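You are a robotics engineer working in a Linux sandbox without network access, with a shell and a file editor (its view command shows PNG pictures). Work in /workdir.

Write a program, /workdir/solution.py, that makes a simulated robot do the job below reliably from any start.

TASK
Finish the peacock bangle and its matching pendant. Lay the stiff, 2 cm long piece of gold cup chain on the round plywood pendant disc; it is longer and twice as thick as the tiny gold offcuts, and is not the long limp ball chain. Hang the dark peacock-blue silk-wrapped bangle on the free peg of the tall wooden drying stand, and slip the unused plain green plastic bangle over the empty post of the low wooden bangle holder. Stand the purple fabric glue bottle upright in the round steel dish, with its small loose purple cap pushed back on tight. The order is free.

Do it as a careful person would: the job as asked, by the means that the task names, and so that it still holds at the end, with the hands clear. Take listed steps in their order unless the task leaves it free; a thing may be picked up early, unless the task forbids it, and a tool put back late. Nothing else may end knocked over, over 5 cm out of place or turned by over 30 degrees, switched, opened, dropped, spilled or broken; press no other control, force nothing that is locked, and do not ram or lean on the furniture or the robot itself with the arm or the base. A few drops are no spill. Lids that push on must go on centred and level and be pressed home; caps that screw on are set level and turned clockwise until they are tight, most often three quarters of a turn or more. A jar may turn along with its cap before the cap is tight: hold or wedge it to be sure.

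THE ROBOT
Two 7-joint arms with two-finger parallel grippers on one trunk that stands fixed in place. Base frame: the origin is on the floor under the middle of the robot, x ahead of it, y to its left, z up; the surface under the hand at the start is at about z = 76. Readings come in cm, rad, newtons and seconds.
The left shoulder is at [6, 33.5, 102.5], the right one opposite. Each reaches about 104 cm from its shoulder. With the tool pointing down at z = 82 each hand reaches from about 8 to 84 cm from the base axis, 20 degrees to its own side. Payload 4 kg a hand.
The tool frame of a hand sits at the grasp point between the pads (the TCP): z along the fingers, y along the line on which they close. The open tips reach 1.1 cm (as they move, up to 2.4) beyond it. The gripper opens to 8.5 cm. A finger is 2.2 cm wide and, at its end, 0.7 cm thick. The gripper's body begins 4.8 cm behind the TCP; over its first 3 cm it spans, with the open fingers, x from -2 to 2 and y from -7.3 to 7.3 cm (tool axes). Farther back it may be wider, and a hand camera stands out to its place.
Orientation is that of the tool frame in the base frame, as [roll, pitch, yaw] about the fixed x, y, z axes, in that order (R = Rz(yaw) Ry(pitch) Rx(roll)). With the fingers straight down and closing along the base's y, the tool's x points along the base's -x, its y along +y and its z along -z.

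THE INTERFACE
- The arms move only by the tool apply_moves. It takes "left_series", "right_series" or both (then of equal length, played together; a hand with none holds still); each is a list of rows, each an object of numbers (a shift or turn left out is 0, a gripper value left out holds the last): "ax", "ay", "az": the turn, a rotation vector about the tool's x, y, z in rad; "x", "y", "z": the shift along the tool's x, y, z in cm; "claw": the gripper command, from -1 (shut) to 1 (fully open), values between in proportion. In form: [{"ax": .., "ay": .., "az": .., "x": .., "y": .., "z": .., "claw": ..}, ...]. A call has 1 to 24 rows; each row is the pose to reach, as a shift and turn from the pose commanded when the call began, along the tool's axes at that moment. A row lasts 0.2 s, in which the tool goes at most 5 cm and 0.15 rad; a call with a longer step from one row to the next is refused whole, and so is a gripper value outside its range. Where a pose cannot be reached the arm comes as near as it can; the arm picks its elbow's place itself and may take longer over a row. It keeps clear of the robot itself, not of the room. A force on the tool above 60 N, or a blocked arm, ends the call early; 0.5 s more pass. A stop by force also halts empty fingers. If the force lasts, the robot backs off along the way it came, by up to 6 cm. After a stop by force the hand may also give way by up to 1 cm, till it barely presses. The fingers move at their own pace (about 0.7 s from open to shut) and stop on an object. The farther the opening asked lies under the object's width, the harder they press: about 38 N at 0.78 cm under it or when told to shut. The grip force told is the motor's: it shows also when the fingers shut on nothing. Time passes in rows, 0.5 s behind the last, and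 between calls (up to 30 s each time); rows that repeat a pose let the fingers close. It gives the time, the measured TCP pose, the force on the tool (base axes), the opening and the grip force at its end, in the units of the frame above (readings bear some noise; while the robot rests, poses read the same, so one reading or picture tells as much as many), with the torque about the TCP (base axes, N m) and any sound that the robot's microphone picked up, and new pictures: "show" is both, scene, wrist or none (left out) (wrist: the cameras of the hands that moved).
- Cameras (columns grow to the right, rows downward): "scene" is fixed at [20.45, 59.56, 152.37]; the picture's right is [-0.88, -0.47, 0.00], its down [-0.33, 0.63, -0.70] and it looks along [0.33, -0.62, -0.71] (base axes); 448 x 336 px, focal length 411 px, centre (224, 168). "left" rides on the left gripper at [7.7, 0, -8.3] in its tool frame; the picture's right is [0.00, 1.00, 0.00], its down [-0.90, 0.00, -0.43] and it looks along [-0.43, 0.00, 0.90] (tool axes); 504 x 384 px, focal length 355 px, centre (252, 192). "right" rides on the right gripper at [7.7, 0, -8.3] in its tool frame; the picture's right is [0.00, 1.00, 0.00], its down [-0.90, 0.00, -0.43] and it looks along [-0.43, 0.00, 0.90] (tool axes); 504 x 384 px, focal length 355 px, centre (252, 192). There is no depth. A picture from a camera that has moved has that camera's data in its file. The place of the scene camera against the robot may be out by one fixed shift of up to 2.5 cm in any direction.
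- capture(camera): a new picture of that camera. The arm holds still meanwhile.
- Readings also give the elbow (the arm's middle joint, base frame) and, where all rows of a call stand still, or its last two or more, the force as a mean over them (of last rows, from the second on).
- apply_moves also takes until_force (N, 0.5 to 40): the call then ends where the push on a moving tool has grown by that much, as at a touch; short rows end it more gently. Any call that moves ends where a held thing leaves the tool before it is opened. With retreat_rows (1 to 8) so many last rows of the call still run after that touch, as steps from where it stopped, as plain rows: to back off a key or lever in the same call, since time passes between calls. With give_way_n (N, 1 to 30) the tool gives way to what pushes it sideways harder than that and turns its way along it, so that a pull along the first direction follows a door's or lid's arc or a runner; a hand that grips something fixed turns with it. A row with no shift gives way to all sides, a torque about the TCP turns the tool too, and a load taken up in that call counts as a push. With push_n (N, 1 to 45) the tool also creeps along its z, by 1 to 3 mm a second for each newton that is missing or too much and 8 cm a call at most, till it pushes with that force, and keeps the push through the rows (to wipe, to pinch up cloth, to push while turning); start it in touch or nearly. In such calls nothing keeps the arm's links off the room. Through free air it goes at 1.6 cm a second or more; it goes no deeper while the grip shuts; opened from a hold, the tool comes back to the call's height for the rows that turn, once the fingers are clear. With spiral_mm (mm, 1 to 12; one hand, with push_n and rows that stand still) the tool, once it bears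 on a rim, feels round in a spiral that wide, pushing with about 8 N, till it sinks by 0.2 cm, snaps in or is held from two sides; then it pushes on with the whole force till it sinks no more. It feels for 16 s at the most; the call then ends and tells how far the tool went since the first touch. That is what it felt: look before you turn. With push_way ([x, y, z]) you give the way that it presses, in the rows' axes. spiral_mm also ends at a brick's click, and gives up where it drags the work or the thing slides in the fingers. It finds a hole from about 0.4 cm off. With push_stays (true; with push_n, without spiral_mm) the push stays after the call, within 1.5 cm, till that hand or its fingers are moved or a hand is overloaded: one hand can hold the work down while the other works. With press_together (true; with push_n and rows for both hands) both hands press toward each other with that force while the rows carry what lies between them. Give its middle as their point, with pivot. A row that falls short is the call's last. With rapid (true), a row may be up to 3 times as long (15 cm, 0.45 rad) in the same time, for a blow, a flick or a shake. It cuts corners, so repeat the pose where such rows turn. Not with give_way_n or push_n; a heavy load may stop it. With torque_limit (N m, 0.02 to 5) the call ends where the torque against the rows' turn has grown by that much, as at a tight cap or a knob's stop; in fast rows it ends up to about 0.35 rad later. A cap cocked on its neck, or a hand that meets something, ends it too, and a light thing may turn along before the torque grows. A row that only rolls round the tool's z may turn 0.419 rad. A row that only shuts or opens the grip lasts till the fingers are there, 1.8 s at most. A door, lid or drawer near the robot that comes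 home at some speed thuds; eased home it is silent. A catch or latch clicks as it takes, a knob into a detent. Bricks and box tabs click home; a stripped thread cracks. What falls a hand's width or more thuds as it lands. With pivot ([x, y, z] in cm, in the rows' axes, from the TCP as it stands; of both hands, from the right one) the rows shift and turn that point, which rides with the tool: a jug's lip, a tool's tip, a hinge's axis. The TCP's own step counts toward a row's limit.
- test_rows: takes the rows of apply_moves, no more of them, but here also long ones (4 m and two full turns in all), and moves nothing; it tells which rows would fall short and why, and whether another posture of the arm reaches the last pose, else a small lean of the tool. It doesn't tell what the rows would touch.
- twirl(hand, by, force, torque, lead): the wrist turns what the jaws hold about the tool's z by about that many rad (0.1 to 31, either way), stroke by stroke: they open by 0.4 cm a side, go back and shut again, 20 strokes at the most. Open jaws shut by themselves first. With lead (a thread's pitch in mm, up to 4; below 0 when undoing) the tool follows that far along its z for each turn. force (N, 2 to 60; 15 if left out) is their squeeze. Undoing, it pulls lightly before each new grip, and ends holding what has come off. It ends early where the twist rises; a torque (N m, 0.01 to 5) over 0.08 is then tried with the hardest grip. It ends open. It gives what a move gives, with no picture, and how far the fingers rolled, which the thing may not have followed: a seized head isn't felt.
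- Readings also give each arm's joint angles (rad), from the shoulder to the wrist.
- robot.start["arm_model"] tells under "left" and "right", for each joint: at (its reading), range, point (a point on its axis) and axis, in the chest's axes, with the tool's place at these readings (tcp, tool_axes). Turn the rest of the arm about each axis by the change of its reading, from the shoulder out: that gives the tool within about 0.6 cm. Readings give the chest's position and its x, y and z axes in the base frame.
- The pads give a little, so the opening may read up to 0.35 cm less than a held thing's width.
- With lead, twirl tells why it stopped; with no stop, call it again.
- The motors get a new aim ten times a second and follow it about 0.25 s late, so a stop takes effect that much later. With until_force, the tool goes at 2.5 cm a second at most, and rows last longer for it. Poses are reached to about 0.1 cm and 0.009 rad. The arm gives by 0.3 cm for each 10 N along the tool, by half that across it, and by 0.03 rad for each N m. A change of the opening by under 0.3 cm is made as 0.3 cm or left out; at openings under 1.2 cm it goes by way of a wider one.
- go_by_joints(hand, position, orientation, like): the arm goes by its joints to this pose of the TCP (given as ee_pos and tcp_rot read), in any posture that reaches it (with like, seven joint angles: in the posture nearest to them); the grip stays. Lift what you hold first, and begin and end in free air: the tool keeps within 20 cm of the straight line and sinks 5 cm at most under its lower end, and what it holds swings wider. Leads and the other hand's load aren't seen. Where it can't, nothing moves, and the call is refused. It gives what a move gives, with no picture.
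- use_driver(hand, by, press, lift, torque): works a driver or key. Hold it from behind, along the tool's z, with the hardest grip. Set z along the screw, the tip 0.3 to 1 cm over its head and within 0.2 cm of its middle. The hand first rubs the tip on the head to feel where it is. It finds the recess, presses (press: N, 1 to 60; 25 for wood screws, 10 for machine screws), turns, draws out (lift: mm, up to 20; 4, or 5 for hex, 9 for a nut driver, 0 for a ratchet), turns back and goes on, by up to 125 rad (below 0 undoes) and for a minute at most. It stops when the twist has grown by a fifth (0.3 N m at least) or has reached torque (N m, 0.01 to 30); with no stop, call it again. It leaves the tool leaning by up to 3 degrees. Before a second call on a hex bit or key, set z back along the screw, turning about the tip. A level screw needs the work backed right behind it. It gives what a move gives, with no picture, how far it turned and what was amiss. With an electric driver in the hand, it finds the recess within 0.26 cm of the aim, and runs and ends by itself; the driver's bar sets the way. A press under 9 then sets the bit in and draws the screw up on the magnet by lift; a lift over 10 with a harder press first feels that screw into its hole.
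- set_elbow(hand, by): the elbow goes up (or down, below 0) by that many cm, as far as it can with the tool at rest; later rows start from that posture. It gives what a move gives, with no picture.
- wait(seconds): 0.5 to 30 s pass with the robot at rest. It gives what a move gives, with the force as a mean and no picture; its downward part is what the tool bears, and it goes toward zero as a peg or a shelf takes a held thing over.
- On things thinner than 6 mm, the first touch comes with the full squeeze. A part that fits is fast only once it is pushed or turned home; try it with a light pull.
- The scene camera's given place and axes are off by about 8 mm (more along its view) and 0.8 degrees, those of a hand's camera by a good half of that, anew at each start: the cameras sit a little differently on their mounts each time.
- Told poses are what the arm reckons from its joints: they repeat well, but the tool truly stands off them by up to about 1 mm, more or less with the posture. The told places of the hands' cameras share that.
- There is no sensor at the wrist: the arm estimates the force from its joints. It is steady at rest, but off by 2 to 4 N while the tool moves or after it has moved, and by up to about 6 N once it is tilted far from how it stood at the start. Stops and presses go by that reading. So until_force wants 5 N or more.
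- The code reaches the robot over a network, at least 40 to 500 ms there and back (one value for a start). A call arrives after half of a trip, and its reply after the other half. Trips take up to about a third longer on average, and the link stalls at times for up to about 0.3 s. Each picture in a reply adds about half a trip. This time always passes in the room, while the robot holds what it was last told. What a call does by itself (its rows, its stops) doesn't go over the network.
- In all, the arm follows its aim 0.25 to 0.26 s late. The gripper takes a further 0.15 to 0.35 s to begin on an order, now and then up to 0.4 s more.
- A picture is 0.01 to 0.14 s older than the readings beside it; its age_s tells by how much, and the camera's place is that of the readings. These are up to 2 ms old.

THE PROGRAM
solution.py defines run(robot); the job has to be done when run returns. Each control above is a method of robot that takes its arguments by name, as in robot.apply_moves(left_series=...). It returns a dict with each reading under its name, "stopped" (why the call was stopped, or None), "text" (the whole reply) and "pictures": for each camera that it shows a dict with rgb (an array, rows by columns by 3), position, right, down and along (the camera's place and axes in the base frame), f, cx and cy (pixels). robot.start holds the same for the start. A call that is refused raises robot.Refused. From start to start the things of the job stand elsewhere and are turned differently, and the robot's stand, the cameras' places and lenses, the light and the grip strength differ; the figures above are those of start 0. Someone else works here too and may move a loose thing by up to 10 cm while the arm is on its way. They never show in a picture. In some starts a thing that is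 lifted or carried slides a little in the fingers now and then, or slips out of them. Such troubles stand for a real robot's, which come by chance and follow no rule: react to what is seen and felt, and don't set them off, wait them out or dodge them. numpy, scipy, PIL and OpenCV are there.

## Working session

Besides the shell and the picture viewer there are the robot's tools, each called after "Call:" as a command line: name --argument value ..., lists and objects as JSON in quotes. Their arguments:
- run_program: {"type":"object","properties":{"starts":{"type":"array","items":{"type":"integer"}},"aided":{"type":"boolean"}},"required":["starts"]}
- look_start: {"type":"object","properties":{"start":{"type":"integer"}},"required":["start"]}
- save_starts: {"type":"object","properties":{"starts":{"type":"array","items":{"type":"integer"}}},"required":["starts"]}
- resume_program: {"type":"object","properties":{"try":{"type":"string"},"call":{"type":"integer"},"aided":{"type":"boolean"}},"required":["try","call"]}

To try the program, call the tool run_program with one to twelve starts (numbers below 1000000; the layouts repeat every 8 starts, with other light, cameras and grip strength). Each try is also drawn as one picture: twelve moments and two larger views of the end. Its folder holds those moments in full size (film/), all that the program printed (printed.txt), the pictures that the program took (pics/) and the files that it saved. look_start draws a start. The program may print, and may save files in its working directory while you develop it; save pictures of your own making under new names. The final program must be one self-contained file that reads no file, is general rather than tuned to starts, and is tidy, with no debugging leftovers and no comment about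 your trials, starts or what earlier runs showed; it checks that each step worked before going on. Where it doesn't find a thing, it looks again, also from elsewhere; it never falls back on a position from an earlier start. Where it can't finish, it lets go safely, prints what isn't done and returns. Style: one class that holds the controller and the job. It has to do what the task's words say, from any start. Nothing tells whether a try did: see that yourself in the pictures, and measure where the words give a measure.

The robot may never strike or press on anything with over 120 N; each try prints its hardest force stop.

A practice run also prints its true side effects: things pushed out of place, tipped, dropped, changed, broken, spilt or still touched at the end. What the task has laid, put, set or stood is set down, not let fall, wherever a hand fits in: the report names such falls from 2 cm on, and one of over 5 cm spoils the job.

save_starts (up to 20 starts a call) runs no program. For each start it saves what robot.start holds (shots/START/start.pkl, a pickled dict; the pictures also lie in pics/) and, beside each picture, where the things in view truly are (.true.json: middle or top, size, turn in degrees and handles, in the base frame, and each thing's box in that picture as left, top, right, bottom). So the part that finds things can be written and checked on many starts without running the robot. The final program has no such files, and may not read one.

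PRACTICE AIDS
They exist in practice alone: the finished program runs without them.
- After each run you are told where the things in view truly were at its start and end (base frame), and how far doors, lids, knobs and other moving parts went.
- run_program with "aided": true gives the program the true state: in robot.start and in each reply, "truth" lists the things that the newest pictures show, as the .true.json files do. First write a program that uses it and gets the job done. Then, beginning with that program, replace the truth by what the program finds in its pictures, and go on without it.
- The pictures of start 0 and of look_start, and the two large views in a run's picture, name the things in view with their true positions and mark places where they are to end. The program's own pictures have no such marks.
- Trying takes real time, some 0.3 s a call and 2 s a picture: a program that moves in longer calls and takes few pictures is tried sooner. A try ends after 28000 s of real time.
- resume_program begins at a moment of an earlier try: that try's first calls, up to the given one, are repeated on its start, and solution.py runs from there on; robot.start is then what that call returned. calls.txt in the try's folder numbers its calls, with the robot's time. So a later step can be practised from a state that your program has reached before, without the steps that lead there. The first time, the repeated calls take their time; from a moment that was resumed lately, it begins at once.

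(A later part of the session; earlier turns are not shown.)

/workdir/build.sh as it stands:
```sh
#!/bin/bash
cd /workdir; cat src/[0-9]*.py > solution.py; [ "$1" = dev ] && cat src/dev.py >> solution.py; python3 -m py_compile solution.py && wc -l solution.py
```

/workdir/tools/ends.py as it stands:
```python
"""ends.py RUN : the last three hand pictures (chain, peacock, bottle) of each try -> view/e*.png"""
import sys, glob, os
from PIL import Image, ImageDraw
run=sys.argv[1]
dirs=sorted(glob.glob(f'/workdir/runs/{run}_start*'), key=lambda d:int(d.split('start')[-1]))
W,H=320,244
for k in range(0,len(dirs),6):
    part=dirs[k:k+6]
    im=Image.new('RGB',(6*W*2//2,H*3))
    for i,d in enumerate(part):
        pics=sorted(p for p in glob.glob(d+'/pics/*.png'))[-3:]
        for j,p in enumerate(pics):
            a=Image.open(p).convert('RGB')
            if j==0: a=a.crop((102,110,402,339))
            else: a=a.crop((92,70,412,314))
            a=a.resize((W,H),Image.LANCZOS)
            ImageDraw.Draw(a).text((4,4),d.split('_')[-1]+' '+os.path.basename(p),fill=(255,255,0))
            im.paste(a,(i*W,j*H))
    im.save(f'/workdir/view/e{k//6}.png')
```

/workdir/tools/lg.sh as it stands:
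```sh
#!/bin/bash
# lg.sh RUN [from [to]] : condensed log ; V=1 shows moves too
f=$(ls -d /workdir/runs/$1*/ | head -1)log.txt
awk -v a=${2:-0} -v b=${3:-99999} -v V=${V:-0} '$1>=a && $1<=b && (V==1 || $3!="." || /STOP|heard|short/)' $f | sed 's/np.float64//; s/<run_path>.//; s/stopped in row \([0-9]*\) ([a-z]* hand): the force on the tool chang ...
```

Call:
resume_program --try "069_start88" --call 242

```text
start 88: the program ran to its end; ended at 470 s after 42 calls; force stops 0; side effects: bangle green was dropped, not set down; picture: runs/083_start88/film.png
truly, at the start (base frame, cm): gold cup chain middle [38.6, -6.3, 76.2], turned -48.0 degrees; plywood pendant disc middle [38.7, 14.1, 76.1], turned 116.0 degrees; peacock silk bangle middle [75.1, 9.2, 76.6], turned -90.0 degrees; drying peg top [50.0, -35.5, 92.7], turned -90.0 degrees; plastic bangle middle [73.5, -10.4, 76.6], turned -90.0 degrees; front bangle post top [47.4, 26.0, 77.4], turned -90.0 degrees; fabric glue bottle middle [68.2, -4.7, 77.9], turned 94.0 degrees; steel dish middle [91.0, -20.3, 77.6], turned 58.0 degrees; beaded silk bangle middle [48.2, -24.5, 89.7], turned -90.0 degrees; beaded silk bangle middle [50.6, -24.5, 89.7], turned -90.0 degrees; beaded silk bangle middle [53.0, -24.5, 89.7], turned -90.0 degrees; drying stand middle [51.0, -30.0, 84.7], turned -90.0 degrees; plastic bangle middle [56.5, 26.1, 82.9], turned -18.0 degrees; plastic bangle middle [56.7, 25.8, 81.7], turned -36.0 degrees; plastic bangle middle [56.6, 26.0, 80.5], turned -54.0 degrees; plastic bangle middle [56.4, 25.8, 79.3], turned -72.0 degrees
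truly, at the end (base frame, cm): plywood pendant disc middle [38.7, 14.1, 76.1], turned 116.0 degrees; peacock silk bangle middle [75.1, 9.2, 76.6], turned -90.0 degrees; drying peg top [50.0, -35.5, 92.7], turned -90.0 degrees; plastic bangle middle [47.3, 25.8, 78.0], turned -53.0 degrees; front bangle post top [47.4, 26.0, 77.4], turned -90.0 degrees; fabric glue bottle middle [90.9, -20.2, 84.0], turned -147.0 degrees; steel dish middle [91.0, -20.3, 77.6], turned 58.0 degrees; beaded silk bangle middle [50.6, -24.5, 89.7], turned -90.0 degrees; beaded silk bangle middle [48.2, -24.5, 89.7], turned -90.0 degrees; beaded silk bangle middle [53.0, -24.5, 89.7], turned -90.0 degrees; glue gun trigger middle [75.0, -63.8, 77.6], turned to -0.0 degrees (shut 0.0, open 22.0); silk strand middle [63.7, 40.1, 76.1]; silicone mat middle [74.0, -64.0, 76.2], turned -90.0 degrees; hot glue gun middle [73.9, -62.6, 77.6], turned -90.0 degrees; blue stone strip middle [67.2, -40.9, 76.5], turned -8.0 degrees; drying stand middle [51.0, -30.0, 84.7], turned -90.0 degrees
truly, parts that move: tweezer leg turns from 0 (shut) to 5 (open) degrees: -0 at the start, -0 to -0 on the way, -0 at the end; glue gun trigger turns from 0 (shut) to 22 (open) degrees: -0 at the start, -0 to -0 on the way, -0 at the end; lamp shade turns from -35 (shut) to 35 (open) degrees: -0.3 at the start, -0.3 to -0.3 on the way, -0.3 at the end; lamp arm turns from -60 (shut) to 45 (open) degrees: -0 at the start, -0 to -0 on the way, -0 at the end
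green: the green bangle slipped out of the fingers
done True
```

```bash
cd /workdir; V=1 W=150 tools/lg.sh 083_start88 2>/dev/null | grep -v "FIT \(stand\|dish\|disc\|chain\|peacock\)" | head -70
```

```text
 0 385 PLAN green ('right', (0.7))
 0 385 == pick green
 1 391 . r 1 [68.12 -6.36 84.26] hd-126 t0 w8.36 g0.1 F [-1 2 0] q [0.4 1.1 -0.1 0.7 0.1 1.3 -1.1] e122 
 3 395 . r 17 [68.39 -11.61 85.51] hd15 t35 w8.36 g0.1 F [-1 0 -3] q [0.3 0.7 -0. 1.7 0.5 0.1 -0.5] e134 
 4 395 FIT green [73.94 -10.11 76.49] ax [0. 0. 1.] d [0.41 0.16 0.] 0deg m0.95 v1.00 c0.00
 4 395 == pluck_thread 
 5 396 . r 4 [70.95 -10.95 82.1] hd15 t35 w8.36 g0.0 F [-1 0 -1] q [0.4 0.8 0. 1.6 0.5 0.1 -0.5] e131 
 6 399 . r 12 {'until_force': 10} [73.72 -10.15 78.01] hd15 t35 w8.36 g0.1 F [-3 0 0] q [0.4 0.9 0. 1.5 0.4 0.1 -0.5] e128 
 7 399 FIT green [73.83 -10.11 76.49] ax [0. 0. 1.] d [-0.1 0.01 0.] 0deg m0.92 v0.79 c0.01
 8 401 . r 3 [73.67 -10.21 78.1] hd15 t35 w8.36 g0.1 F [-2 1 -2] q [0.4 0.9 0. 1.5 0.4 0.1 -0.5] e128 
 9 402 . r 1 [73.69 -10.17 78.14] hd15 t35 w6.85 g25.5 F [-2 -1 -2] q [0.4 0.9 0. 1.5 0.4 0.1 -0.5] e128 
 9 402 == lift 
 10 404 . r 5 [73.69 -10.17 81.11] hd15 t35 w6.85 g25.7 F [-2 1 -4] q [0.3 0.9 -0. 1.5 0.4 0.2 -0.5] e129 
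 11 404 FIT green slid [73.89 -10.07 79.44] ax [-0. 0. 1.] d [0.04 -0.06 0.05] 0deg m0.79 v0.83 c0.00
 11 404 FIT green turned [73.87 -10.03 79.52] ax [-0.04 -0.01 1.] d [0.08 -0.1 -0.01] 2deg m0.83 v0.83 c0.00
 11 404 == put green
 13 412 . r 21 [52.16 10.77 81.52] hd48 t40 w6.85 g26.3 F [-1 -2 -3] q [0.8 0.8 0.1 1.9 0.5 -0.2 -0.5] e133 
 14 416 . r 15 [47.03 25.56 89.41] hd60 t47 w6.85 g26.2 F [-1 2 -2] q [0.9 0.7 -0.1 1.7 0.5 -0.1 -0.4] e134 
 15 416 FIT green slid [47.25 26.09 87.98] ax [-0.11 -0.18 0.98] d [0.12 -0.02 -0.1] 0deg m0.76 v0.80 c0.01
 15 416 FIT green turned [47.2 25.99 88.14] ax [-0.15 -0.25 0.96] d [0.16 -0.02 -0.29] 5deg m0.76 v0.78 c0.01
 15 416 FIT holder [51.77 25.99 80.44] ax [1. 0.01 0.] d [-0.19 -0.12 0.] 0deg m0.97 v0.71 c0.02
 16 417 . r 3 [46.97 25.48 89.33] hd60 t47 w6.85 g25.9 F [-1 2 -2] q [0.8 0.7 -0.1 1.7 0.5 -0.1 -0.4] e134 
 17 418 . r 4 [47.01 25.42 84.85] hd60 t47 w6.85 g26.5 F [-1 1 -3] q [0.9 0.8 -0. 1.7 0.5 -0.2 -0.4] e132 
 18 420 . r 1 [47.01 25.43 84.86] hd60 t47 w8.32 g0.1 F [-1 1 -3] q [0.9 0.8 -0. 1.7 0.5 -0.2 -0.4] e132 
 19 421 . r 1 [47.01 25.42 84.86] hd60 t47 w5.04 g0.0 F [-1 0 -3] q [0.9 0.8 -0. 1.7 0.5 -0.2 -0.4] e132 
 19 421 == bring_in green
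 20 424 . r 12 {'until_force': 8} [46.98 25.54 80.76] hd61 t47 w5.04 g0.1 F [-3 0 2] q [1. 0.9 0.1 1.7 0.5 -0.3 -0.4] e129 
 20 424 SETBACK green the green bangle slipped out of the fingers
 22 427 . r 5 [46.96 25.35 84.4] hd60 t46 w5.04 g0.1 F [-2 0 -3] q [0.9 0.8 0. 1.7 0.5 -0.2 -0.4] e131 
 22 427 == look_round 
 24 432 . r 21 [48.01 -13.03 111.87] hd40 t28 w5.04 g0.1 F [-1 0 -2] q [-0.2 0.1 -0.6 1.7 -0.1 1. 0.] e145 
 25 436 . r 18 [50.05 -59.97 112.06] hd-31 t20 w5.04 g0.0 F [0 0 -1] q [-0.7 0.2 -0.2 1.4 0. 1.2 -0.] e143 
 26 437 . l 1 [50.17 60.05 112.] hd30 t20 w8.53 g0.0 F [1 0 -1] q [-0.1 0.2 0.6 1.4 -0.2 1.2 0.2] e143 
 28 442 . l 21 [40.88 38.85 111.92] hd-58 t38 w8.53 g0.0 F [0 -1 0] q [-0.4 0.1 0.4 1.8 -0.7 1.5 1.9] e145 
 29 443 . l 3 [40.4 37.9 112.03] hd-61 t40 w8.53 g0.1 F [0 0 -1] q [-0.4 0.1 0.4 1.8 -0.7 1.5 1.9] e144 
 30 445 . l 5 [40.4 37.8 104.31] hd-60 t40 w8.53 g0.0 F [0 -1 2] q [-0.4 0.1 0.4 2. -0.7 1.3 2.1] e144 
 33 450 . l 21 [38.27 21.38 104.32] hd28 t30 w8.53 g0.0 F [0 0 2] q [-0.7 -0.1 -1.3 2. 0.4 0.9 -1.2] e144 
 34 452 . l 8 [37.58 16.52 104.25] hd45 t40 w8.53 g0.1 F [1 -2 0] q [-1.2 -0.5 -1.7 1.9 0.2 1. -1.5] e138 
 35 454 set_elbow l 0 [37.59 16.52 104.26] hd45 t40 w8.53 g0.1 F [0 -1 0] q [-1.7 -0.2 -2.5 1.9 0.6 1.2 -1.9] e143 
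 38 459 . l 19 [52.36 24.71 107.36] hd154 t0 w8.53 g0.1 F [0 0 0] q [-2.6 -0.4 -2.5 1.3 -0.3 1.5 0.4] e140 
 39 459 FIT holder [51.85 26.06 80.44] ax [1. 0. 0.] d [0.07 0.07 0.] 0deg m0.90 v1.00 c0.04
 39 459 FIT green [47.27 25.93 77.89] ax [0. 0. 1.] d [0. 0. 0.] 0deg m0.76 v0.86 c0.00
 39 459 SEARCH disc not found
 41 464 . l 16 [50.01 60.02 111.92] hd30 t20 w8.53 g0.0 F [2 -1 -2] q [-3. -0.4 -2. 1.4 -0.6 1.3 0.5] e141 
 42 470 go_by_joints l 0 [50. 59.99 111.88] hd30 t20 w8.53 g0.2 F [1 -1 0] q [-0.6 0.2 -0. 1.4 -0. 1.1 0.] e143 
```

```bash
cd /workdir; sed -n 238,243p runs/069_start88/log.txt | cut -c1-90; ./build.sh; awk 'length>100' solution.py; diff /tmp/solution_082.py solution.py; cp solution.py /tmp/solution_084.py
```

```text
250   402   . r 3  [ 73.76 -10.    78.03] hd-16 t35 w8.36 g0.0 F [-3  0 -3] q [ 0.7  1.   
251   404   . r 1  [ 73.72 -10.02  78.01] hd-15 t35 w6.76 g25.8 F [-2  0 -2] q [ 0.7  1.  
251   404 == lift 
252   405   . r 5  [73.77 -9.98 81.06] hd-15 t35 w6.76 g25.5 F [-2  0 -3] q [ 0.6  0.9  0.
253   405 FIT green slid [73.96 -9.96 79.59] ax [-0.  0.  1.] d [-0.01 -0.07 -0.07] 0deg m
253   405 FIT green turned [73.94 -9.97 79.56] ax [ 0. -0.  1.] d [-0.05 -0.05 -0.06] 0deg
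1729 solution.py
89,90c89,91
<                       width=6.8, reads=(6.0, 7.4), opening=8.3, nods=(0, -6, 6, -12, 12),
<                       run_up=10.0, play=1.5, limits=(3.0, 1.0, 1.0, 25)),
---
>                       width=6.8, reads=(6.0, 7.4), opening=8.3,
>                       squeeze=5.0,                           # shut, they might catch the post
>                       nods=(0, -6, 6, -12, 12), run_up=10.0, play=1.5, limits=(3.0, 1.0, 1.0, 25)),
780a782,783
>         if not views:
>             return False
1698c1701
<         except (Setback, self.robot.Refused) as trouble:
---
>         except Exception as trouble:                         # whatever it is, the job goes on
```

Call:
run_program --starts '[118,130,131,132,133,134,135,136,137,138,139,140]'

```text
start 118: the program ran to its end; ended at 788 s after 373 calls; force stops 0; side effects: none; picture: runs/084_start118/film.png
truly, at the start (base frame, cm): gold cup chain middle [48.1, -6.2, 76.2], turned -139.0 degrees; plywood pendant disc middle [53.5, 7.3, 76.1], turned -8.0 degrees; peacock silk bangle middle [80.1, 9.2, 76.6], turned -90.0 degrees; drying peg top [55.0, -35.5, 92.7], turned -90.0 degrees; plastic bangle middle [78.5, -10.4, 76.6], turned -90.0 degrees; front bangle post top [52.4, 26.0, 77.4], turned -90.0 degrees; fabric glue bottle middle [73.2, -4.7, 77.9], turned 94.0 degrees; steel dish middle [92.3, -22.5, 77.6], turned -47.0 degrees; beaded silk bangle middle [53.2, -24.5, 89.7], turned -90.0 degrees; beaded silk bangle middle [55.6, -24.5, 89.7], turned -90.0 degrees; beaded silk bangle middle [58.0, -24.5, 89.7], turned -90.0 degrees; plastic bangle middle [61.5, 26.1, 82.9], turned -18.0 degrees; plastic bangle middle [61.7, 25.8, 81.7],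 turned -36.0 degrees; plastic bangle middle [61.6, 26.0, 80.5], turned -54.0 degrees; drying stand middle [56.0, -30.0, 84.7], turned -90.0 degrees; bangle holder middle [57.0, 26.0, 80.6], turned -90.0 degrees
truly, at the end (base frame, cm): plywood pendant disc middle [53.5, 7.3, 76.1], turned -8.0 degrees; peacock silk bangle middle [54.5, -35.4, 89.7], turned -90.0 degrees; drying peg top [55.0, -35.5, 92.7], turned -90.0 degrees; plastic bangle middle [52.2, 26.1, 78.0], turned -30.0 degrees; front bangle post top [52.3, 26.0, 77.4], turned -90.0 degrees; fabric glue bottle middle [92.5, -22.6, 84.0], turned -149.0 degrees; steel dish middle [92.3, -22.5, 77.6], turned -47.0 degrees; beaded silk bangle middle [53.2, -24.5, 89.7], turned -90.0 degrees; beaded silk bangle middle [55.6, -24.5, 89.7], turned -90.0 degrees; beaded silk bangle middle [58.0, -24.5, 89.7], turned -90.0 degrees; drying stand middle [56.0, -30.0, 84.7], turned -90.0 degrees; silk strand middle [68.7, 40.1, 76.1]
truly, parts that move: tweezer leg turns from 0 (shut) to 5 (open) degrees: -0 at the start, -0 to -0 on the way, -0 at the end; glue gun trigger turns from 0 (shut) to 22 (open) degrees: -0 at the start, -0 to -0 on the way, -0 at the end
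green bangle: a thread had to be laid aside first
cup chain: the cup chain slipped out of the fingers
The job is done.

start 130: the program ran to its end; ended at 690 s after 389 calls; force stops 0; side effects: none; picture: runs/084_start130/film.png
truly, at the start (base frame, cm): gold cup chain middle [47.8, -2.8, 76.2], turned 99.0 degrees; plywood pendant disc middle [45.4, 12.5, 76.1], turned -112.0 degrees; peacock silk bangle middle [80.1, 14.2, 76.6], turned -90.0 degrees; drying peg top [55.0, -30.5, 92.7], turned -90.0 degrees; plastic bangle middle [78.5, -5.4, 76.6], turned -90.0 degrees; front bangle post top [52.4, 31.0, 77.4], turned -90.0 degrees; fabric glue bottle middle [73.2, 0.3, 77.9], turned 94.0 degrees; steel dish middle [96.0, -11.2, 77.6], turned 163.0 degrees; beaded silk bangle middle [53.2, -19.5, 89.7], turned -90.0 degrees; beaded silk bangle middle [55.6, -19.5, 89.7], turned -90.0 degrees; beaded silk bangle middle [58.0, -19.5, 89.7], turned -90.0 degrees; drying stand middle [56.0, -25.0, 84.7], turned -90.0 degrees; plastic bangle middle [61.5, 31.1, 82.9], turned -18.0 degrees; plastic bangle middle [61.7, 30.8, 81.7], turned -36.0 degrees; plastic bangle middle [61.6, 31.0, 80.5], turned -54.0 degrees; bangle holder middle [57.0, 31.0, 80.6], turned -90.0 degrees
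truly, at the end (base frame, cm): gold cup chain middle [45.3, 12.5, 76.5], turned 150.0 degrees; plywood pendant disc middle [45.3, 12.4, 76.1], turned -112.0 degrees; peacock silk bangle middle [54.3, -30.3, 89.7], turned -90.0 degrees; drying peg top [55.0, -30.5, 92.7], turned -90.0 degrees; plastic bangle middle [52.1, 30.9, 78.0], turned -16.0 degrees; front bangle post top [52.4, 31.0, 77.4], turned -90.0 degrees; fabric glue bottle middle [95.9, -11.1, 84.0], turned -75.0 degrees; steel dish middle [96.0, -11.2, 77.6], turned 163.0 degrees; plastic bangle middle [61.4, 31.0, 82.9], turned -18.0 degrees; silk strand middle [68.7, 45.0, 76.1]; plastic bangle middle [61.6, 30.8, 81.7], turned -36.0 degrees; plastic bangle middle [61.5, 31.0, 80.5], turned -54.0 degrees
truly, parts that move: lamp shade turns from -35 (shut) to 35 (open) degrees: -0.3 at the start, -0.3 to -0.3 on the way, -0.3 at the end; lamp arm turns from -60 (shut) to 45 (open) degrees: -0 at the start, -0 to -0 on the way, -0 at the end; tweezer leg turns from 0 (shut) to 5 (open) degrees: -0 at the start, -0 to -0 on the way, -0 at the end; glue gun trigger turns from 0 (shut) to 22 (open) degrees: -0 at the start, -0 to -0 on the way, -0 at the end
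green bangle: a thread had to be laid aside first
cup chain: the cup chain slipped out of the fingers
The job is done.

start 131: the program ran to its end; ended at 598 s after 345 calls; force stops 0; side effects: none; picture: runs/084_start131/film.png
truly, at the start (base frame, cm): gold cup chain middle [36.8, 11.5, 76.2], turned 170.0 degrees; plywood pendant disc middle [47.7, 13.9, 76.1], turned 153.0 degrees; peacock silk bangle middle [75.1, 14.2, 76.6], turned -90.0 degrees; drying peg top [50.0, -30.5, 92.7], turned -90.0 degrees; plastic bangle middle [73.6, -5.4, 76.6], turned -90.0 degrees; front bangle post top [47.4, 31.0, 77.4], turned -90.0 degrees; fabric glue bottle middle [68.2, 0.3, 77.9], turned 94.0 degrees; steel dish middle [91.4, -18.2, 77.6], turned 161.0 degrees; beaded silk bangle middle [48.2, -19.5, 89.7], turned -90.0 degrees; beaded silk bangle middle [50.6, -19.5, 89.7], turned -90.0 degrees; beaded silk bangle middle [53.0, -19.5, 89.7], turned -90.0 degrees; plastic bangle middle [56.5, 31.1, 82.9], turned -18.0 degrees; drying stand middle [51.0, -25.0, 84.7], turned -90.0 degrees; plastic bangle middle [56.7, 30.9, 81.7], turned -36.0 degrees; plastic bangle middle [56.6, 31.1, 80.5], turned -54.0 degrees; plastic bangle middle [56.4, 30.8, 79.3], turned -72.0 degrees
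truly, at the end (base frame, cm): gold cup chain middle [47.7, 13.8, 76.5], turned 150.0 degrees; plywood pendant disc middle [47.7, 13.9, 76.1], turned 153.0 degrees; peacock silk bangle middle [49.1, -30.4, 89.7], turned -91.0 degrees; drying peg top [50.0, -30.5, 92.7], turned -90.0 degrees; plastic bangle middle [47.2, 31.0, 78.0], turned -16.0 degrees; front bangle post top [47.4, 31.0, 77.4], turned -90.0 degrees; fabric glue bottle middle [91.6, -18.4, 84.0], turned -136.0 degrees; steel dish middle [91.4, -18.2, 77.6], turned 161.0 degrees; glue gun switch middle [73.0, -62.1, 79.1], slid to 0.0 (shut 0.0, open 0.8); silk strand middle [63.6, 45.1, 76.1]; plastic bangle middle [56.5, 31.0, 82.9], turned -18.0 degrees; glue gun trigger middle [75.0, -58.8, 77.6], turned to -0.0 degrees (shut 0.0, open 22.0); plastic bangle middle [56.7, 30.8, 81.7], turned -36.0 degrees; hot glue gun middle [73.9, -57.6, 77.6], turned -90.0 degrees; silicone mat middle [74.0, -59.0, 76.2], turned -90.0 degrees; plastic bangle middle [56.6, 31.0, 80.5], turned -54.0 degrees
truly, parts that move: tweezer leg turns from 0 (shut) to 5 (open) degrees: -0 at the start, -0 to -0 on the way, -0 at the end; red stone drawer slides from 0 (shut) to 105 (open) mm: 0 at the start, 0 to 0 on the way, 0 at the end; glue gun trigger turns from 0 (shut) to 22 (open) degrees: -0 at the start, -0 to -0 on the way, -0 at the end; glue gun switch slides from 0 (shut) to 8 (open) mm: 0 at the start, 0 to 0 on the way, 0 at the end
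green bangle: a thread had to be laid aside first
The job is done.

start 132: the program ran to its end; ended at 722 s after 383 calls; force stops 0; side effects: none; picture: runs/084_start132/film.png
truly, at the start (base frame, cm): gold cup chain middle [66.4, 5.7, 76.2], turned 51.0 degrees; plywood pendant disc middle [42.3, 8.9, 76.1], turned -38.0 degrees; peacock silk bangle middle [70.1, 14.2, 76.6], turned -90.0 degrees; drying peg top [45.0, -30.5, 92.7], turned -90.0 degrees; plastic bangle middle [68.5, -5.4, 76.6], turned -90.0 degrees; front bangle post top [42.4, 31.0, 77.4], turned -90.0 degrees; fabric glue bottle middle [63.2, 0.3, 77.9], turned 94.0 degrees; steel dish middle [81.4, -12.5, 77.6], turned -84.0 degrees; beaded silk bangle middle [48.0, -19.5, 89.7], turned -90.0 degrees; beaded silk bangle middle [45.6, -19.5, 89.7], turned -90.0 degrees; beaded silk bangle middle [43.2, -19.5, 89.7], turned -90.0 degrees; drying stand middle [46.0, -25.0, 84.7], turned -90.0 degrees; round stone middle [62.1, -28.0, 76.5], turned 35.0 degrees; round stone middle [62.7, -29.3, 76.5], turned -14.0 degrees; oval stone middle [62.0, -32.9, 76.5], turned -11.0 degrees; round stone middle [63.2, -30.9, 76.5], turned 57.0 degrees
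truly, at the end (base frame, cm): gold cup chain middle [42.3, 8.8, 76.5], turned -30.0 degrees; plywood pendant disc middle [42.3, 8.8, 76.1], turned -38.0 degrees; peacock silk bangle middle [44.6, -30.5, 89.7], turned -90.0 degrees; drying peg top [45.0, -30.5, 92.7], turned -90.0 degrees; plastic bangle middle [42.2, 30.9, 78.0], turned -16.0 degrees; front bangle post top [42.3, 31.0, 77.4], turned -90.0 degrees; fabric glue bottle middle [81.4, -12.5, 84.0], turned -135.0 degrees; steel dish middle [81.4, -12.5, 77.6], turned -84.0 degrees; glue gun switch middle [68.0, -62.1, 79.1], slid to 0.0 (shut 0.0, open 0.8); glue gun trigger middle [70.0, -58.8, 77.6], turned to -0.0 degrees (shut 0.0, open 22.0); silk strand middle [58.7, 45.1, 76.1]; hot glue gun middle [68.9, -57.6, 77.6], turned -90.0 degrees; silicone mat middle [69.0, -59.0, 76.2], turned -90.0 degrees; plastic bangle middle [51.4, 31.0, 82.8], turned -18.0 degrees; glue stick middle [73.0, -65.0, 77.6], slid to 0.0 (shut 0.0, open 5.5); plastic bangle middle [51.6, 30.8, 81.6], turned -36.0 degrees
truly, parts that move: glue gun trigger turns from 0 (shut) to 22 (open) degrees: -0 at the start, -0 to -0 on the way, -0 at the end; tweezer leg turns from 0 (shut) to 5 (open) degrees: -0 at the start, -0 to -0 on the way, -0 at the end; red stone drawer slides from 0 (shut) to 105 (open) mm: 0 at the start, 0 to 0 on the way, 0 at the end; gold trim drawer slides from 0 (shut) to 105 (open) mm: 0 at the start, 0 to 0 on the way, 0 at the end; glue gun switch slides from 0 (shut) to 8 (open) mm: 0 at the start, 0 to 0 on the way, 0 at the end; glue stick slides from 0 (shut) to 55 (open) mm: 0 at the start, 0 to 0 on the way, 0 at the end
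green bangle: a thread had to be laid aside first
cup chain: the cup chain slipped out of the fingers
The job is done.

start 133: the program ran to its end; ended at 670 s after 359 calls; force stops 0; side effects: none; picture: runs/084_start133/film.png
truly, at the start (base frame, cm): gold cup chain middle [76.3, 29.7, 76.2], turned 6.0 degrees; plywood pendant disc middle [50.1, 22.2, 76.1], turned -3.0 degrees; peacock silk bangle middle [80.1, 19.2, 76.6], turned -90.0 degrees; drying peg top [55.0, -25.5, 92.7], turned -90.0 degrees; plastic bangle middle [78.5, -0.4, 76.6], turned -90.0 degrees; front bangle post top [52.4, 36.0, 77.4], turned -90.0 degrees; fabric glue bottle middle [73.2, 5.3, 77.9], turned 94.0 degrees; steel dish middle [93.2, -8.5, 77.6], turned -83.0 degrees; beaded silk bangle middle [53.2, -14.5, 89.7], turned -90.0 degrees; beaded silk bangle middle [55.6, -14.5, 89.7], turned -90.0 degrees; beaded silk bangle middle [58.0, -14.5, 89.7], turned -90.0 degrees; plastic bangle middle [61.5, 36.1, 82.9], turned -18.0 degrees; plastic bangle middle [61.7, 35.8, 81.7], turned -36.0 degrees; plastic bangle middle [61.6, 36.0, 80.5], turned -54.0 degrees; bangle holder middle [57.0, 36.0, 80.6], turned -90.0 degrees; plastic bangle middle [61.4, 35.8, 79.3], turned -72.0 degrees
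truly, at the end (base frame, cm): gold cup chain middle [50.1, 22.2, 76.5], turned 0.0 degrees; plywood pendant disc middle [50.1, 22.2, 76.1], turned -3.0 degrees; peacock silk bangle middle [54.2, -25.6, 89.7], turned -90.0 degrees; drying peg top [55.0, -25.5, 92.7], turned -90.0 degrees; plastic bangle middle [52.1, 35.8, 78.0], turned -16.0 degrees; front bangle post top [52.4, 36.0, 77.4], turned -90.0 degrees; fabric glue bottle middle [93.2, -8.6, 84.0], turned -119.0 degrees; steel dish middle [93.2, -8.5, 77.6], turned -83.0 degrees; plastic bangle middle [61.5, 36.0, 82.9], turned -18.0 degrees; plastic bangle middle [61.6, 35.8, 81.7], turned -36.0 degrees; plastic bangle middle [61.5, 36.0, 80.5], turned -54.0 degrees; silk strand middle [68.7, 50.1, 76.1]; plastic bangle middle [61.4, 35.8, 79.3], turned -72.0 degrees; bangle holder middle [57.0, 36.0, 80.6], turned -90.0 degrees; plastic bangle middle [61.6, 36.0, 78.1], turned -90.0 degrees
truly, parts that move: tweezer leg turns from 0 (shut) to 5 (open) degrees: -0 at the start, -0 to -0 on the way, -0 at the end; glue gun switch slides from 0 (shut) to 8 (open) mm: 0 at the start, 0 to 0 on the way, 0 at the end
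green bangle: a thread had to be laid aside first
The job is done.

start 134: the program ran to its end; ended at 656 s after 348 calls; force stops 0; side effects: none; picture: runs/084_start134/film.png
truly, at the start (base frame, cm): gold cup chain middle [48.1, -6.2, 76.2], turned -139.0 degrees; plywood pendant disc middle [53.5, 7.3, 76.1], turned -8.0 degrees; peacock silk bangle middle [80.1, 9.2, 76.6], turned -90.0 degrees; drying peg top [55.0, -35.5, 92.7], turned -90.0 degrees; plastic bangle middle [78.5, -10.4, 76.6], turned -90.0 degrees; front bangle post top [52.4, 26.0, 77.4], turned -90.0 degrees; fabric glue bottle middle [73.2, -4.7, 77.9], turned 94.0 degrees; steel dish middle [92.3, -22.5, 77.6], turned -47.0 degrees; beaded silk bangle middle [53.2, -24.5, 89.7], turned -90.0 degrees; beaded silk bangle middle [55.6, -24.5, 89.7], turned -90.0 degrees; beaded silk bangle middle [58.0, -24.5, 89.7], turned -90.0 degrees; drying stand middle [56.0, -30.0, 84.7], turned -90.0 degrees; plastic bangle middle [61.5, 26.1, 82.9], turned -18.0 degrees; glue cap middle [57.0, -4.0, 77.5], turned -90.0 degrees; plastic bangle middle [61.7, 25.8, 81.7], turned -36.0 degrees; plastic bangle middle [61.6, 26.0, 80.5], turned -54.0 degrees
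truly, at the end (base frame, cm): plywood pendant disc middle [53.6, 7.2, 76.1], turned -8.0 degrees; peacock silk bangle middle [54.4, -35.5, 89.7], turned -95.0 degrees; drying peg top [55.0, -35.5, 92.7], turned -90.0 degrees; plastic bangle middle [52.1, 26.0, 78.0], turned -30.0 degrees; front bangle post top [52.3, 26.0, 77.4], turned -90.0 degrees; fabric glue bottle middle [92.3, -22.4, 84.0], turned -150.0 degrees; steel dish middle [92.3, -22.5, 77.6], turned -47.0 degrees; beaded silk bangle middle [53.2, -24.5, 89.7], turned -90.0 degrees; beaded silk bangle middle [55.6, -24.5, 89.7], turned -90.0 degrees; beaded silk bangle middle [58.0, -24.5, 89.7], turned -90.0 degrees; drying stand middle [56.0, -30.0, 84.7], turned -90.0 degrees
truly, parts that move: tweezer leg turns from 0 (shut) to 5 (open) degrees: -0 at the start, -0 to -0 on the way, -0 at the end; glue gun trigger turns from 0 (shut) to 22 (open) degrees: -0 at the start, -0 to -0 on the way, -0 at the end
green bangle: a thread had to be laid aside first
The job is done.

start 135: the program ran to its end; ended at 670 s after 351 calls; force stops 0; side effects: none; picture: runs/084_start135/film.png
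truly, at the start (base frame, cm): gold cup chain middle [40.8, 18.7, 76.2], turned -19.0 degrees; plywood pendant disc middle [32.8, 7.4, 76.1], turned 166.0 degrees; peacock silk bangle middle [70.1, 14.2, 76.6], turned -90.0 degrees; drying peg top [45.0, -30.5, 92.7], turned -90.0 degrees; plastic bangle middle [68.5, -5.4, 76.6], turned -90.0 degrees; front bangle post top [42.4, 31.0, 77.4], turned -90.0 degrees; fabric glue bottle middle [63.2, 0.3, 77.9], turned 94.0 degrees; steel dish middle [85.5, -13.6, 77.6], turned -102.0 degrees; beaded silk bangle middle [43.2, -19.5, 89.7], turned -90.0 degrees; beaded silk bangle middle [45.6, -19.5, 89.7], turned -90.0 degrees; beaded silk bangle middle [48.0, -19.5, 89.7], turned -90.0 degrees; drying stand middle [46.0, -25.0, 84.7], turned -90.0 degrees; plastic bangle middle [51.5, 31.1, 82.9], turned -18.0 degrees; plastic bangle middle [51.7, 30.8, 81.7], turned -36.0 degrees; plastic bangle middle [51.6, 31.0, 80.5], turned -54.0 degrees; plastic bangle middle [51.4, 30.8, 79.3], turned -72.0 degrees
truly, at the end (base frame, cm): gold cup chain middle [32.7, 7.3, 76.5], turned -45.0 degrees; plywood pendant disc middle [32.7, 7.4, 76.1], turned 166.0 degrees; peacock silk bangle middle [44.4, -30.5, 89.7], turned -93.0 degrees; drying peg top [45.0, -30.5, 92.7], turned -90.0 degrees; plastic bangle middle [42.2, 30.8, 78.0], turned -11.0 degrees; front bangle post top [42.4, 31.0, 77.4], turned -90.0 degrees; fabric glue bottle middle [85.6, -13.2, 84.0], turned -150.0 degrees; steel dish middle [85.5, -13.6, 77.6], turned -102.0 degrees; glue gun switch middle [68.0, -62.1, 79.1], slid to 0.0 (shut 0.0, open 0.8); silk strand middle [58.7, 45.1, 76.1]; glue gun trigger middle [70.0, -58.8, 77.6], turned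 to -0.0 degrees (shut 0.0, open 22.0); hot glue gun middle [68.9, -57.6, 77.6], turned -90.0 degrees; silicone mat middle [69.0, -59.0, 76.2], turned -90.0 degrees; plastic bangle middle [51.5, 31.0, 82.9], turned -18.0 degrees; glue stick middle [73.0, -65.0, 77.6], slid to 0.0 (shut 0.0, open 5.5); plastic bangle middle [51.6, 30.8, 81.7], turned -36.0 degrees
truly, parts that move: tweezer leg turns from 0 (shut) to 5 (open) degrees: -0 at the start, -0 to -0 on the way, -0 at the end; red stone drawer slides from 0 (shut) to 105 (open) mm: 0 at the start, 0 to 0 on the way, 0 at the end; gold trim drawer slides from 0 (shut) to 105 (open) mm: 0 at the start, 0 to 0 on the way, 0 at the end; green stone drawer slides from 0 (shut) to 105 (open) mm: 0 at the start, 0 to 0 on the way, 0 at the end; glue gun trigger turns from 0 (shut) to 22 (open) degrees: -0 at the start, -0 to -0 on the way, -0 at the end; glue gun switch slides from 0 (shut) to 8 (open) mm: 0 at the start, 0 to 0 on the way, 0 at the end; glue stick slides from 0 (shut) to 55 (open) mm: 0 at the start, 0 to 0 on the way, 0 at the end
green bangle: a thread had to be laid aside first
The job is done.

start 136: the program ran to its end; ended at 749 s after 376 calls; force stops 0; side effects: none; picture: runs/084_start136/film.png
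truly, at the start (base frame, cm): gold cup chain middle [38.6, -6.3, 76.2], turned -48.0 degrees; plywood pendant disc middle [38.7, 14.1, 76.1], turned 116.0 degrees; peacock silk bangle middle [75.1, 9.2, 76.6], turned -90.0 degrees; drying peg top [50.0, -35.5, 92.7], turned -90.0 degrees; plastic bangle middle [73.5, -10.4, 76.6], turned -90.0 degrees; front bangle post top [47.4, 26.0, 77.4], turned -90.0 degrees; fabric glue bottle middle [68.2, -4.7, 77.9], turned 94.0 degrees; steel dish middle [91.0, -20.3, 77.6], turned 58.0 degrees; beaded silk bangle middle [48.2, -24.5, 89.7], turned -90.0 degrees; beaded silk bangle middle [50.6, -24.5, 89.7], turned -90.0 degrees; beaded silk bangle middle [53.0, -24.5, 89.7], turned -90.0 degrees; drying stand middle [51.0, -30.0, 84.7], turned -90.0 degrees; plastic bangle middle [56.5, 26.1, 82.9], turned -18.0 degrees; plastic bangle middle [56.7, 25.8, 81.7], turned -36.0 degrees; plastic bangle middle [56.6, 26.0, 80.5], turned -54.0 degrees; plastic bangle middle [56.4, 25.8, 79.3], turned -72.0 degrees
truly, at the end (base frame, cm): gold cup chain middle [38.6, 13.9, 76.5], turned -30.0 degrees; plywood pendant disc middle [38.6, 14.0, 76.1], turned 116.0 degrees; peacock silk bangle middle [49.7, -35.5, 89.7], turned -87.0 degrees; drying peg top [50.0, -35.5, 92.7], turned -90.0 degrees; plastic bangle middle [47.1, 26.0, 78.0], turned -15.0 degrees; front bangle post top [47.4, 26.0, 77.4], turned -90.0 degrees; fabric glue bottle middle [90.8, -20.1, 84.0], turned -59.0 degrees; steel dish middle [91.0, -20.3, 77.6], turned 58.0 degrees; beaded silk bangle middle [50.6, -24.5, 89.7], turned -90.0 degrees; beaded silk bangle middle [48.2, -24.5, 89.7], turned -90.0 degrees; beaded silk bangle middle [53.0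, -24.5, 89.7], turned -90.0 degrees; glue gun trigger middle [75.0, -63.8, 77.6], turned to -0.0 degrees (shut 0.0, open 22.0); silk strand middle [63.7, 40.1, 76.1]; silicone mat middle [74.0, -64.0, 76.2], turned -90.0 degrees; hot glue gun middle [73.9, -62.6, 77.6], turned -90.0 degrees; blue stone strip middle [67.2, -40.9, 76.5], turned -8.0 degrees
truly, parts that move: tweezer leg turns from 0 (shut) to 5 (open) degrees: -0 at the start, -0 to -0 on the way, -0 at the end; glue gun trigger turns from 0 (shut) to 22 (open) degrees: -0 at the start, -0 to -0 on the way, -0 at the end; red stone drawer slides from 0 (shut) to 105 (open) mm: 0 at the start, 0 to 0 on the way, 0 at the end; kitchen scale tare button slides from 0 (shut) to 2 (open) mm: -0 at the start, -0 to -0 on the way, -0 at the end
glue cap: the right hand fell short
green bangle: a thread had to be laid aside first
The job is done.

start 137: the program ran to its end; ended at 665 s after 358 calls; force stops 0; side effects: none; picture: runs/084_start137/film.png
truly, at the start (base frame, cm): gold cup chain middle [68.7, 22.1, 76.2], turned 163.0 degrees; plywood pendant disc middle [45.3, 21.4, 76.1], turned -78.0 degrees; peacock silk bangle middle [75.1, 19.2, 76.6], turned -90.0 degrees; drying peg top [50.0, -25.5, 92.7], turned -90.0 degrees; plastic bangle middle [73.5, -0.4, 76.6], turned -90.0 degrees; front bangle post top [47.4, 36.0, 77.4], turned -90.0 degrees; fabric glue bottle middle [68.2, 5.3, 77.9], turned 94.0 degrees; steel dish middle [87.7, -12.9, 77.6], turned 57.0 degrees; beaded silk bangle middle [48.2, -14.5, 89.7], turned -90.0 degrees; beaded silk bangle middle [50.6, -14.5, 89.7], turned -90.0 degrees; beaded silk bangle middle [53.0, -14.5, 89.7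], turned -90.0 degrees; plastic bangle middle [56.5, 36.1, 82.9], turned -18.0 degrees; plastic bangle middle [56.7, 35.8, 81.7], turned -36.0 degrees; plastic bangle middle [56.6, 36.0, 80.5], turned -54.0 degrees; plastic bangle middle [56.4, 35.8, 79.3], turned -72.0 degrees; bangle holder middle [52.0, 36.0, 80.6], turned -90.0 degrees
truly, at the end (base frame, cm): gold cup chain middle [45.3, 21.3, 76.5], turned 164.0 degrees; plywood pendant disc middle [45.3, 21.3, 76.1], turned -78.0 degrees; peacock silk bangle middle [49.5, -25.5, 89.7], turned -89.0 degrees; drying peg top [50.0, -25.5, 92.7], turned -90.0 degrees; plastic bangle middle [47.4, 35.9, 78.0], turned -8.0 degrees; front bangle post top [47.4, 35.9, 77.4], turned -90.0 degrees; fabric glue bottle middle [87.7, -13.0, 84.0], turned -119.0 degrees; steel dish middle [87.7, -12.9, 77.6], turned 57.0 degrees; plastic bangle middle [56.4, 36.0, 82.9], turned -18.0 degrees; plastic bangle middle [56.6, 35.8, 81.7], turned -36.0 degrees; silk strand middle [63.7, 50.1, 76.1]; glue gun switch middle [73.0, -57.1, 79.1], slid to 0.0 (shut 0.0, open 0.8); plastic bangle middle [56.5, 36.0, 80.5], turned -54.0 degrees; plastic bangle middle [56.4, 35.8, 79.3], turned -72.0 degrees; plastic bangle middle [56.6, 35.9, 78.1], turned -90.0 degrees; bangle holder middle [51.9, 35.9, 80.6], turned -90.0 degrees
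truly, parts that move: tweezer leg turns from 0 (shut) to 5 (open) degrees: -0 at the start, -0 to -0 on the way, -0 at the end; red stone drawer slides from 0 (shut) to 105 (open) mm: 0 at the start, 0 to 0 on the way, 0 at the end; gold trim drawer slides from 0 (shut) to 105 (open) mm: 0 at the start, 0 to 0 on the way, 0 at the end; glue gun switch slides from 0 (shut) to 8 (open) mm: 0 at the start, 0 to 0 on the way, 0 at the end
green bangle: a thread had to be laid aside first
green bangle: the green bangle has moved
The job is done.

start 138: the program ran to its end; ended at 620 s after 374 calls; force stops 0; side effects: none; picture: runs/084_start138/film.png
truly, at the start (base frame, cm): gold cup chain middle [47.8, -2.8, 76.2], turned 99.0 degrees; plywood pendant disc middle [45.4, 12.5, 76.1], turned -112.0 degrees; peacock silk bangle middle [80.1, 14.2, 76.6], turned -90.0 degrees; drying peg top [55.0, -30.5, 92.7], turned -90.0 degrees; plastic bangle middle [78.5, -5.4, 76.6], turned -90.0 degrees; front bangle post top [52.4, 31.0, 77.4], turned -90.0 degrees; fabric glue bottle middle [73.2, 0.3, 77.9], turned 94.0 degrees; steel dish middle [96.0, -11.2, 77.6], turned 163.0 degrees; beaded silk bangle middle [53.2, -19.5, 89.7], turned -90.0 degrees; beaded silk bangle middle [55.6, -19.5, 89.7], turned -90.0 degrees; beaded silk bangle middle [58.0, -19.5, 89.7], turned -90.0 degrees; drying stand middle [56.0, -25.0, 84.7], turned -90.0 degrees; plastic bangle middle [61.5, 31.1, 82.9], turned -18.0 degrees; plastic bangle middle [61.7, 30.8, 81.7], turned -36.0 degrees; plastic bangle middle [61.6, 31.0, 80.5], turned -54.0 degrees; plastic bangle middle [61.4, 30.8, 79.3], turned -72.0 degrees
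truly, at the end (base frame, cm): gold cup chain middle [45.5, 12.4, 76.5], turned 150.0 degrees; plywood pendant disc middle [45.4, 12.4, 76.1], turned -112.0 degrees; peacock silk bangle middle [54.5, -30.4, 89.7], turned -92.0 degrees; drying peg top [55.0, -30.5, 92.7], turned -90.0 degrees; plastic bangle middle [52.1, 30.9, 78.0], turned -15.0 degrees; front bangle post top [52.4, 31.0, 77.4], turned -90.0 degrees; fabric glue bottle middle [95.7, -10.4, 84.2], turned -92.0 degrees; steel dish middle [95.9, -11.0, 77.6], turned 164.0 degrees; plastic bangle middle [61.5, 31.1, 82.9], turned -18.0 degrees; silk strand middle [68.7, 45.1, 76.1]; plastic bangle middle [61.7, 30.8, 81.7], turned -36.0 degrees; plastic bangle middle [61.6, 31.0, 80.5], turned -54.0 degrees
truly, parts that move: tweezer leg turns from 0 (shut) to 5 (open) degrees: -0 at the start, -0 to -0 on the way, -0 at the end; red stone drawer slides from 0 (shut) to 105 (open) mm: 0 at the start, 0 to 0 on the way, 0 at the end
glue bottle: the glue bottle has slid in the fingers
green bangle: a thread had to be laid aside first
The job is done.

start 139: the program ran to its end; ended at 684 s after 389 calls; force stops 0; side effects: none; picture: runs/084_start139/film.png
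truly, at the start (base frame, cm): gold cup chain middle [36.8, 11.5, 76.2], turned 170.0 degrees; plywood pendant disc middle [47.7, 13.9, 76.1], turned 152.0 degrees; peacock silk bangle middle [75.1, 14.2, 76.6], turned -90.0 degrees; drying peg top [50.0, -30.5, 92.7], turned -90.0 degrees; plastic bangle middle [73.5, -5.4, 76.6], turned -90.0 degrees; front bangle post top [47.4, 31.0, 77.4], turned -90.0 degrees; fabric glue bottle middle [68.2, 0.3, 77.9], turned 94.0 degrees; steel dish middle [91.4, -18.2, 77.6], turned 161.0 degrees; beaded silk bangle middle [48.2, -19.5, 89.7], turned -90.0 degrees; beaded silk bangle middle [50.6, -19.5, 89.7], turned -90.0 degrees; beaded silk bangle middle [53.0, -19.5, 89.7], turned -90.0 degrees; plastic bangle middle [56.5, 31.1, 82.9], turned -18.0 degrees; drying stand middle [51.0, -25.0, 84.7], turned -90.0 degrees; plastic bangle middle [56.7, 30.8, 81.7], turned -36.0 degrees; plastic bangle middle [56.6, 31.0, 80.5], turned -54.0 degrees; plastic bangle middle [56.4, 30.8, 79.3], turned -72.0 degrees
truly, at the end (base frame, cm): gold cup chain middle [47.4, 13.9, 76.5], turned 165.0 degrees; plywood pendant disc middle [47.7, 13.9, 76.1], turned 152.0 degrees; peacock silk bangle middle [49.4, -30.3, 89.7], turned -91.0 degrees; drying peg top [50.0, -30.5, 92.7], turned -90.0 degrees; plastic bangle middle [47.0, 30.7, 78.0], turned -16.0 degrees; front bangle post top [47.3, 30.9, 77.4], turned -90.0 degrees; fabric glue bottle middle [91.7, -18.8, 84.0], turned -136.0 degrees; steel dish middle [91.4, -18.2, 77.6], turned 161.0 degrees; glue gun switch middle [73.0, -62.1, 79.1], slid to 0.0 (shut 0.0, open 0.8); silk strand middle [63.7, 45.1, 76.1]; plastic bangle middle [56.3, 30.9, 82.8], turned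 -18.0 degrees; glue gun trigger middle [75.0, -58.8, 77.6], turned to -0.0 degrees (shut 0.0, open 22.0); plastic bangle middle [56.5, 30.6, 81.6], turned -36.0 degrees; hot glue gun middle [73.9, -57.6, 77.6], turned -90.0 degrees; silicone mat middle [74.0, -59.0, 76.2], turned -90.0 degrees; plastic bangle middle [56.4, 30.8, 80.4], turned -54.0 degrees
truly, parts that move: glue gun trigger turns from 0 (shut) to 22 (open) degrees: -0 at the start, -0 to -0 on the way, -0 at the end; tweezer leg turns from 0 (shut) to 5 (open) degrees: -0 at the start, -0 to -0 on the way, -0 at the end; red stone drawer slides from 0 (shut) to 105 (open) mm: 0 at the start, 0 to 0 on the way, 0 at the end; glue gun switch slides from 0 (shut) to 8 (open) mm: 0 at the start, 0 to 0 on the way, 0 at the end
green bangle: a thread had to be laid aside first
green bangle: a thread had to be laid aside first
The job is done.

start 140: the program ran to its end; ended at 630 s after 356 calls; force stops 0; side effects: none; picture: runs/084_start140/film.png
truly, at the start (base frame, cm): gold cup chain middle [66.4, 5.7, 76.2], turned 51.0 degrees; plywood pendant disc middle [42.3, 8.9, 76.1], turned -38.0 degrees; peacock silk bangle middle [70.1, 14.2, 76.6], turned -90.0 degrees; drying peg top [45.0, -30.5, 92.7], turned -90.0 degrees; plastic bangle middle [68.5, -5.4, 76.6], turned -90.0 degrees; front bangle post top [42.4, 31.0, 77.4], turned -90.0 degrees; fabric glue bottle middle [63.2, 0.3, 77.9], turned 94.0 degrees; steel dish middle [81.4, -12.5, 77.6], turned -84.0 degrees; beaded silk bangle middle [48.0, -19.5, 89.7], turned -90.0 degrees; beaded silk bangle middle [45.6, -19.5, 89.7], turned -90.0 degrees; beaded silk bangle middle [43.2, -19.5, 89.7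], turned -90.0 degrees; drying stand middle [46.0, -25.0, 84.7], turned -90.0 degrees; plastic bangle middle [51.5, 31.1, 82.9], turned -18.0 degrees; plastic bangle middle [51.7, 30.8, 81.7], turned -36.0 degrees; glue cap middle [47.0, 1.0, 77.5], turned -90.0 degrees; plastic bangle middle [51.6, 31.0, 80.5], turned -54.0 degrees
truly, at the end (base frame, cm): gold cup chain middle [42.2, 8.7, 76.5], turned -30.0 degrees; plywood pendant disc middle [42.2, 8.8, 76.1], turned -37.0 degrees; peacock silk bangle middle [44.4, -30.4, 89.7], turned -94.0 degrees; drying peg top [45.0, -30.5, 92.7], turned -90.0 degrees; plastic bangle middle [42.3, 30.9, 78.0], turned -14.0 degrees; front bangle post top [42.3, 30.9, 77.4], turned -90.0 degrees; fabric glue bottle middle [81.6, -12.6, 84.0], turned -165.0 degrees; steel dish middle [81.4, -12.5, 77.6], turned -84.0 degrees; glue gun switch middle [68.0, -62.1, 79.1], slid to 0.0 (shut 0.0, open 0.8); silk strand middle [58.7, 45.1, 76.1]; glue gun trigger middle [70.0, -58.8, 77.6], turned to -0.0 degrees (shut 0.0, open 22.0); hot glue gun middle [68.9, -57.6, 77.6], turned -90.0 degrees; silicone mat middle [69.0, -59.0, 76.2], turned -90.0 degrees; plastic bangle middle [51.4, 31.0, 82.8], turned -18.0 degrees; kitchen scale middle [68.5, 72.5, 76.9], turned -90.0 degrees; glue stick middle [73.0, -65.0, 77.6], slid to 0.0 (shut 0.0, open 5.5)
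truly, parts that move: tweezer leg turns from 0 (shut) to 5 (open) degrees: -0 at the start, -0 to -0 on the way, -0 at the end; red stone drawer slides from 0 (shut) to 105 (open) mm: 0 at the start, 0 to 0 on the way, 0 at the end; gold trim drawer slides from 0 (shut) to 105 (open) mm: 0 at the start, 0 to 0 on the way, 0 at the end; glue gun trigger turns from 0 (shut) to 22 (open) degrees: -0 at the start, -0 to -0 on the way, -0 at the end; glue gun switch slides from 0 (shut) to 8 (open) mm: 0 at the start, 0 to 0 on the way, 0 at the end; glue stick slides from 0 (shut) to 55 (open) mm: 0 at the start, 0 to 0 on the way, 0 at the end
green bangle: a thread had to be laid aside first
The job is done.
```

```bash
cd /workdir; cmp solution.py runs/084_start118/solution.py && echo same; python3 tools/ends.py 084; ls view/e*.png; ls runs | tail -15
```

```text
same
view/e0.png
view/e1.png
082_start128
082_start129
083_start88
084_start118
084_start130
084_start131
084_start132
084_start133
084_start134
084_start135
084_start136
084_start137
084_start138
084_start139
084_start140
```

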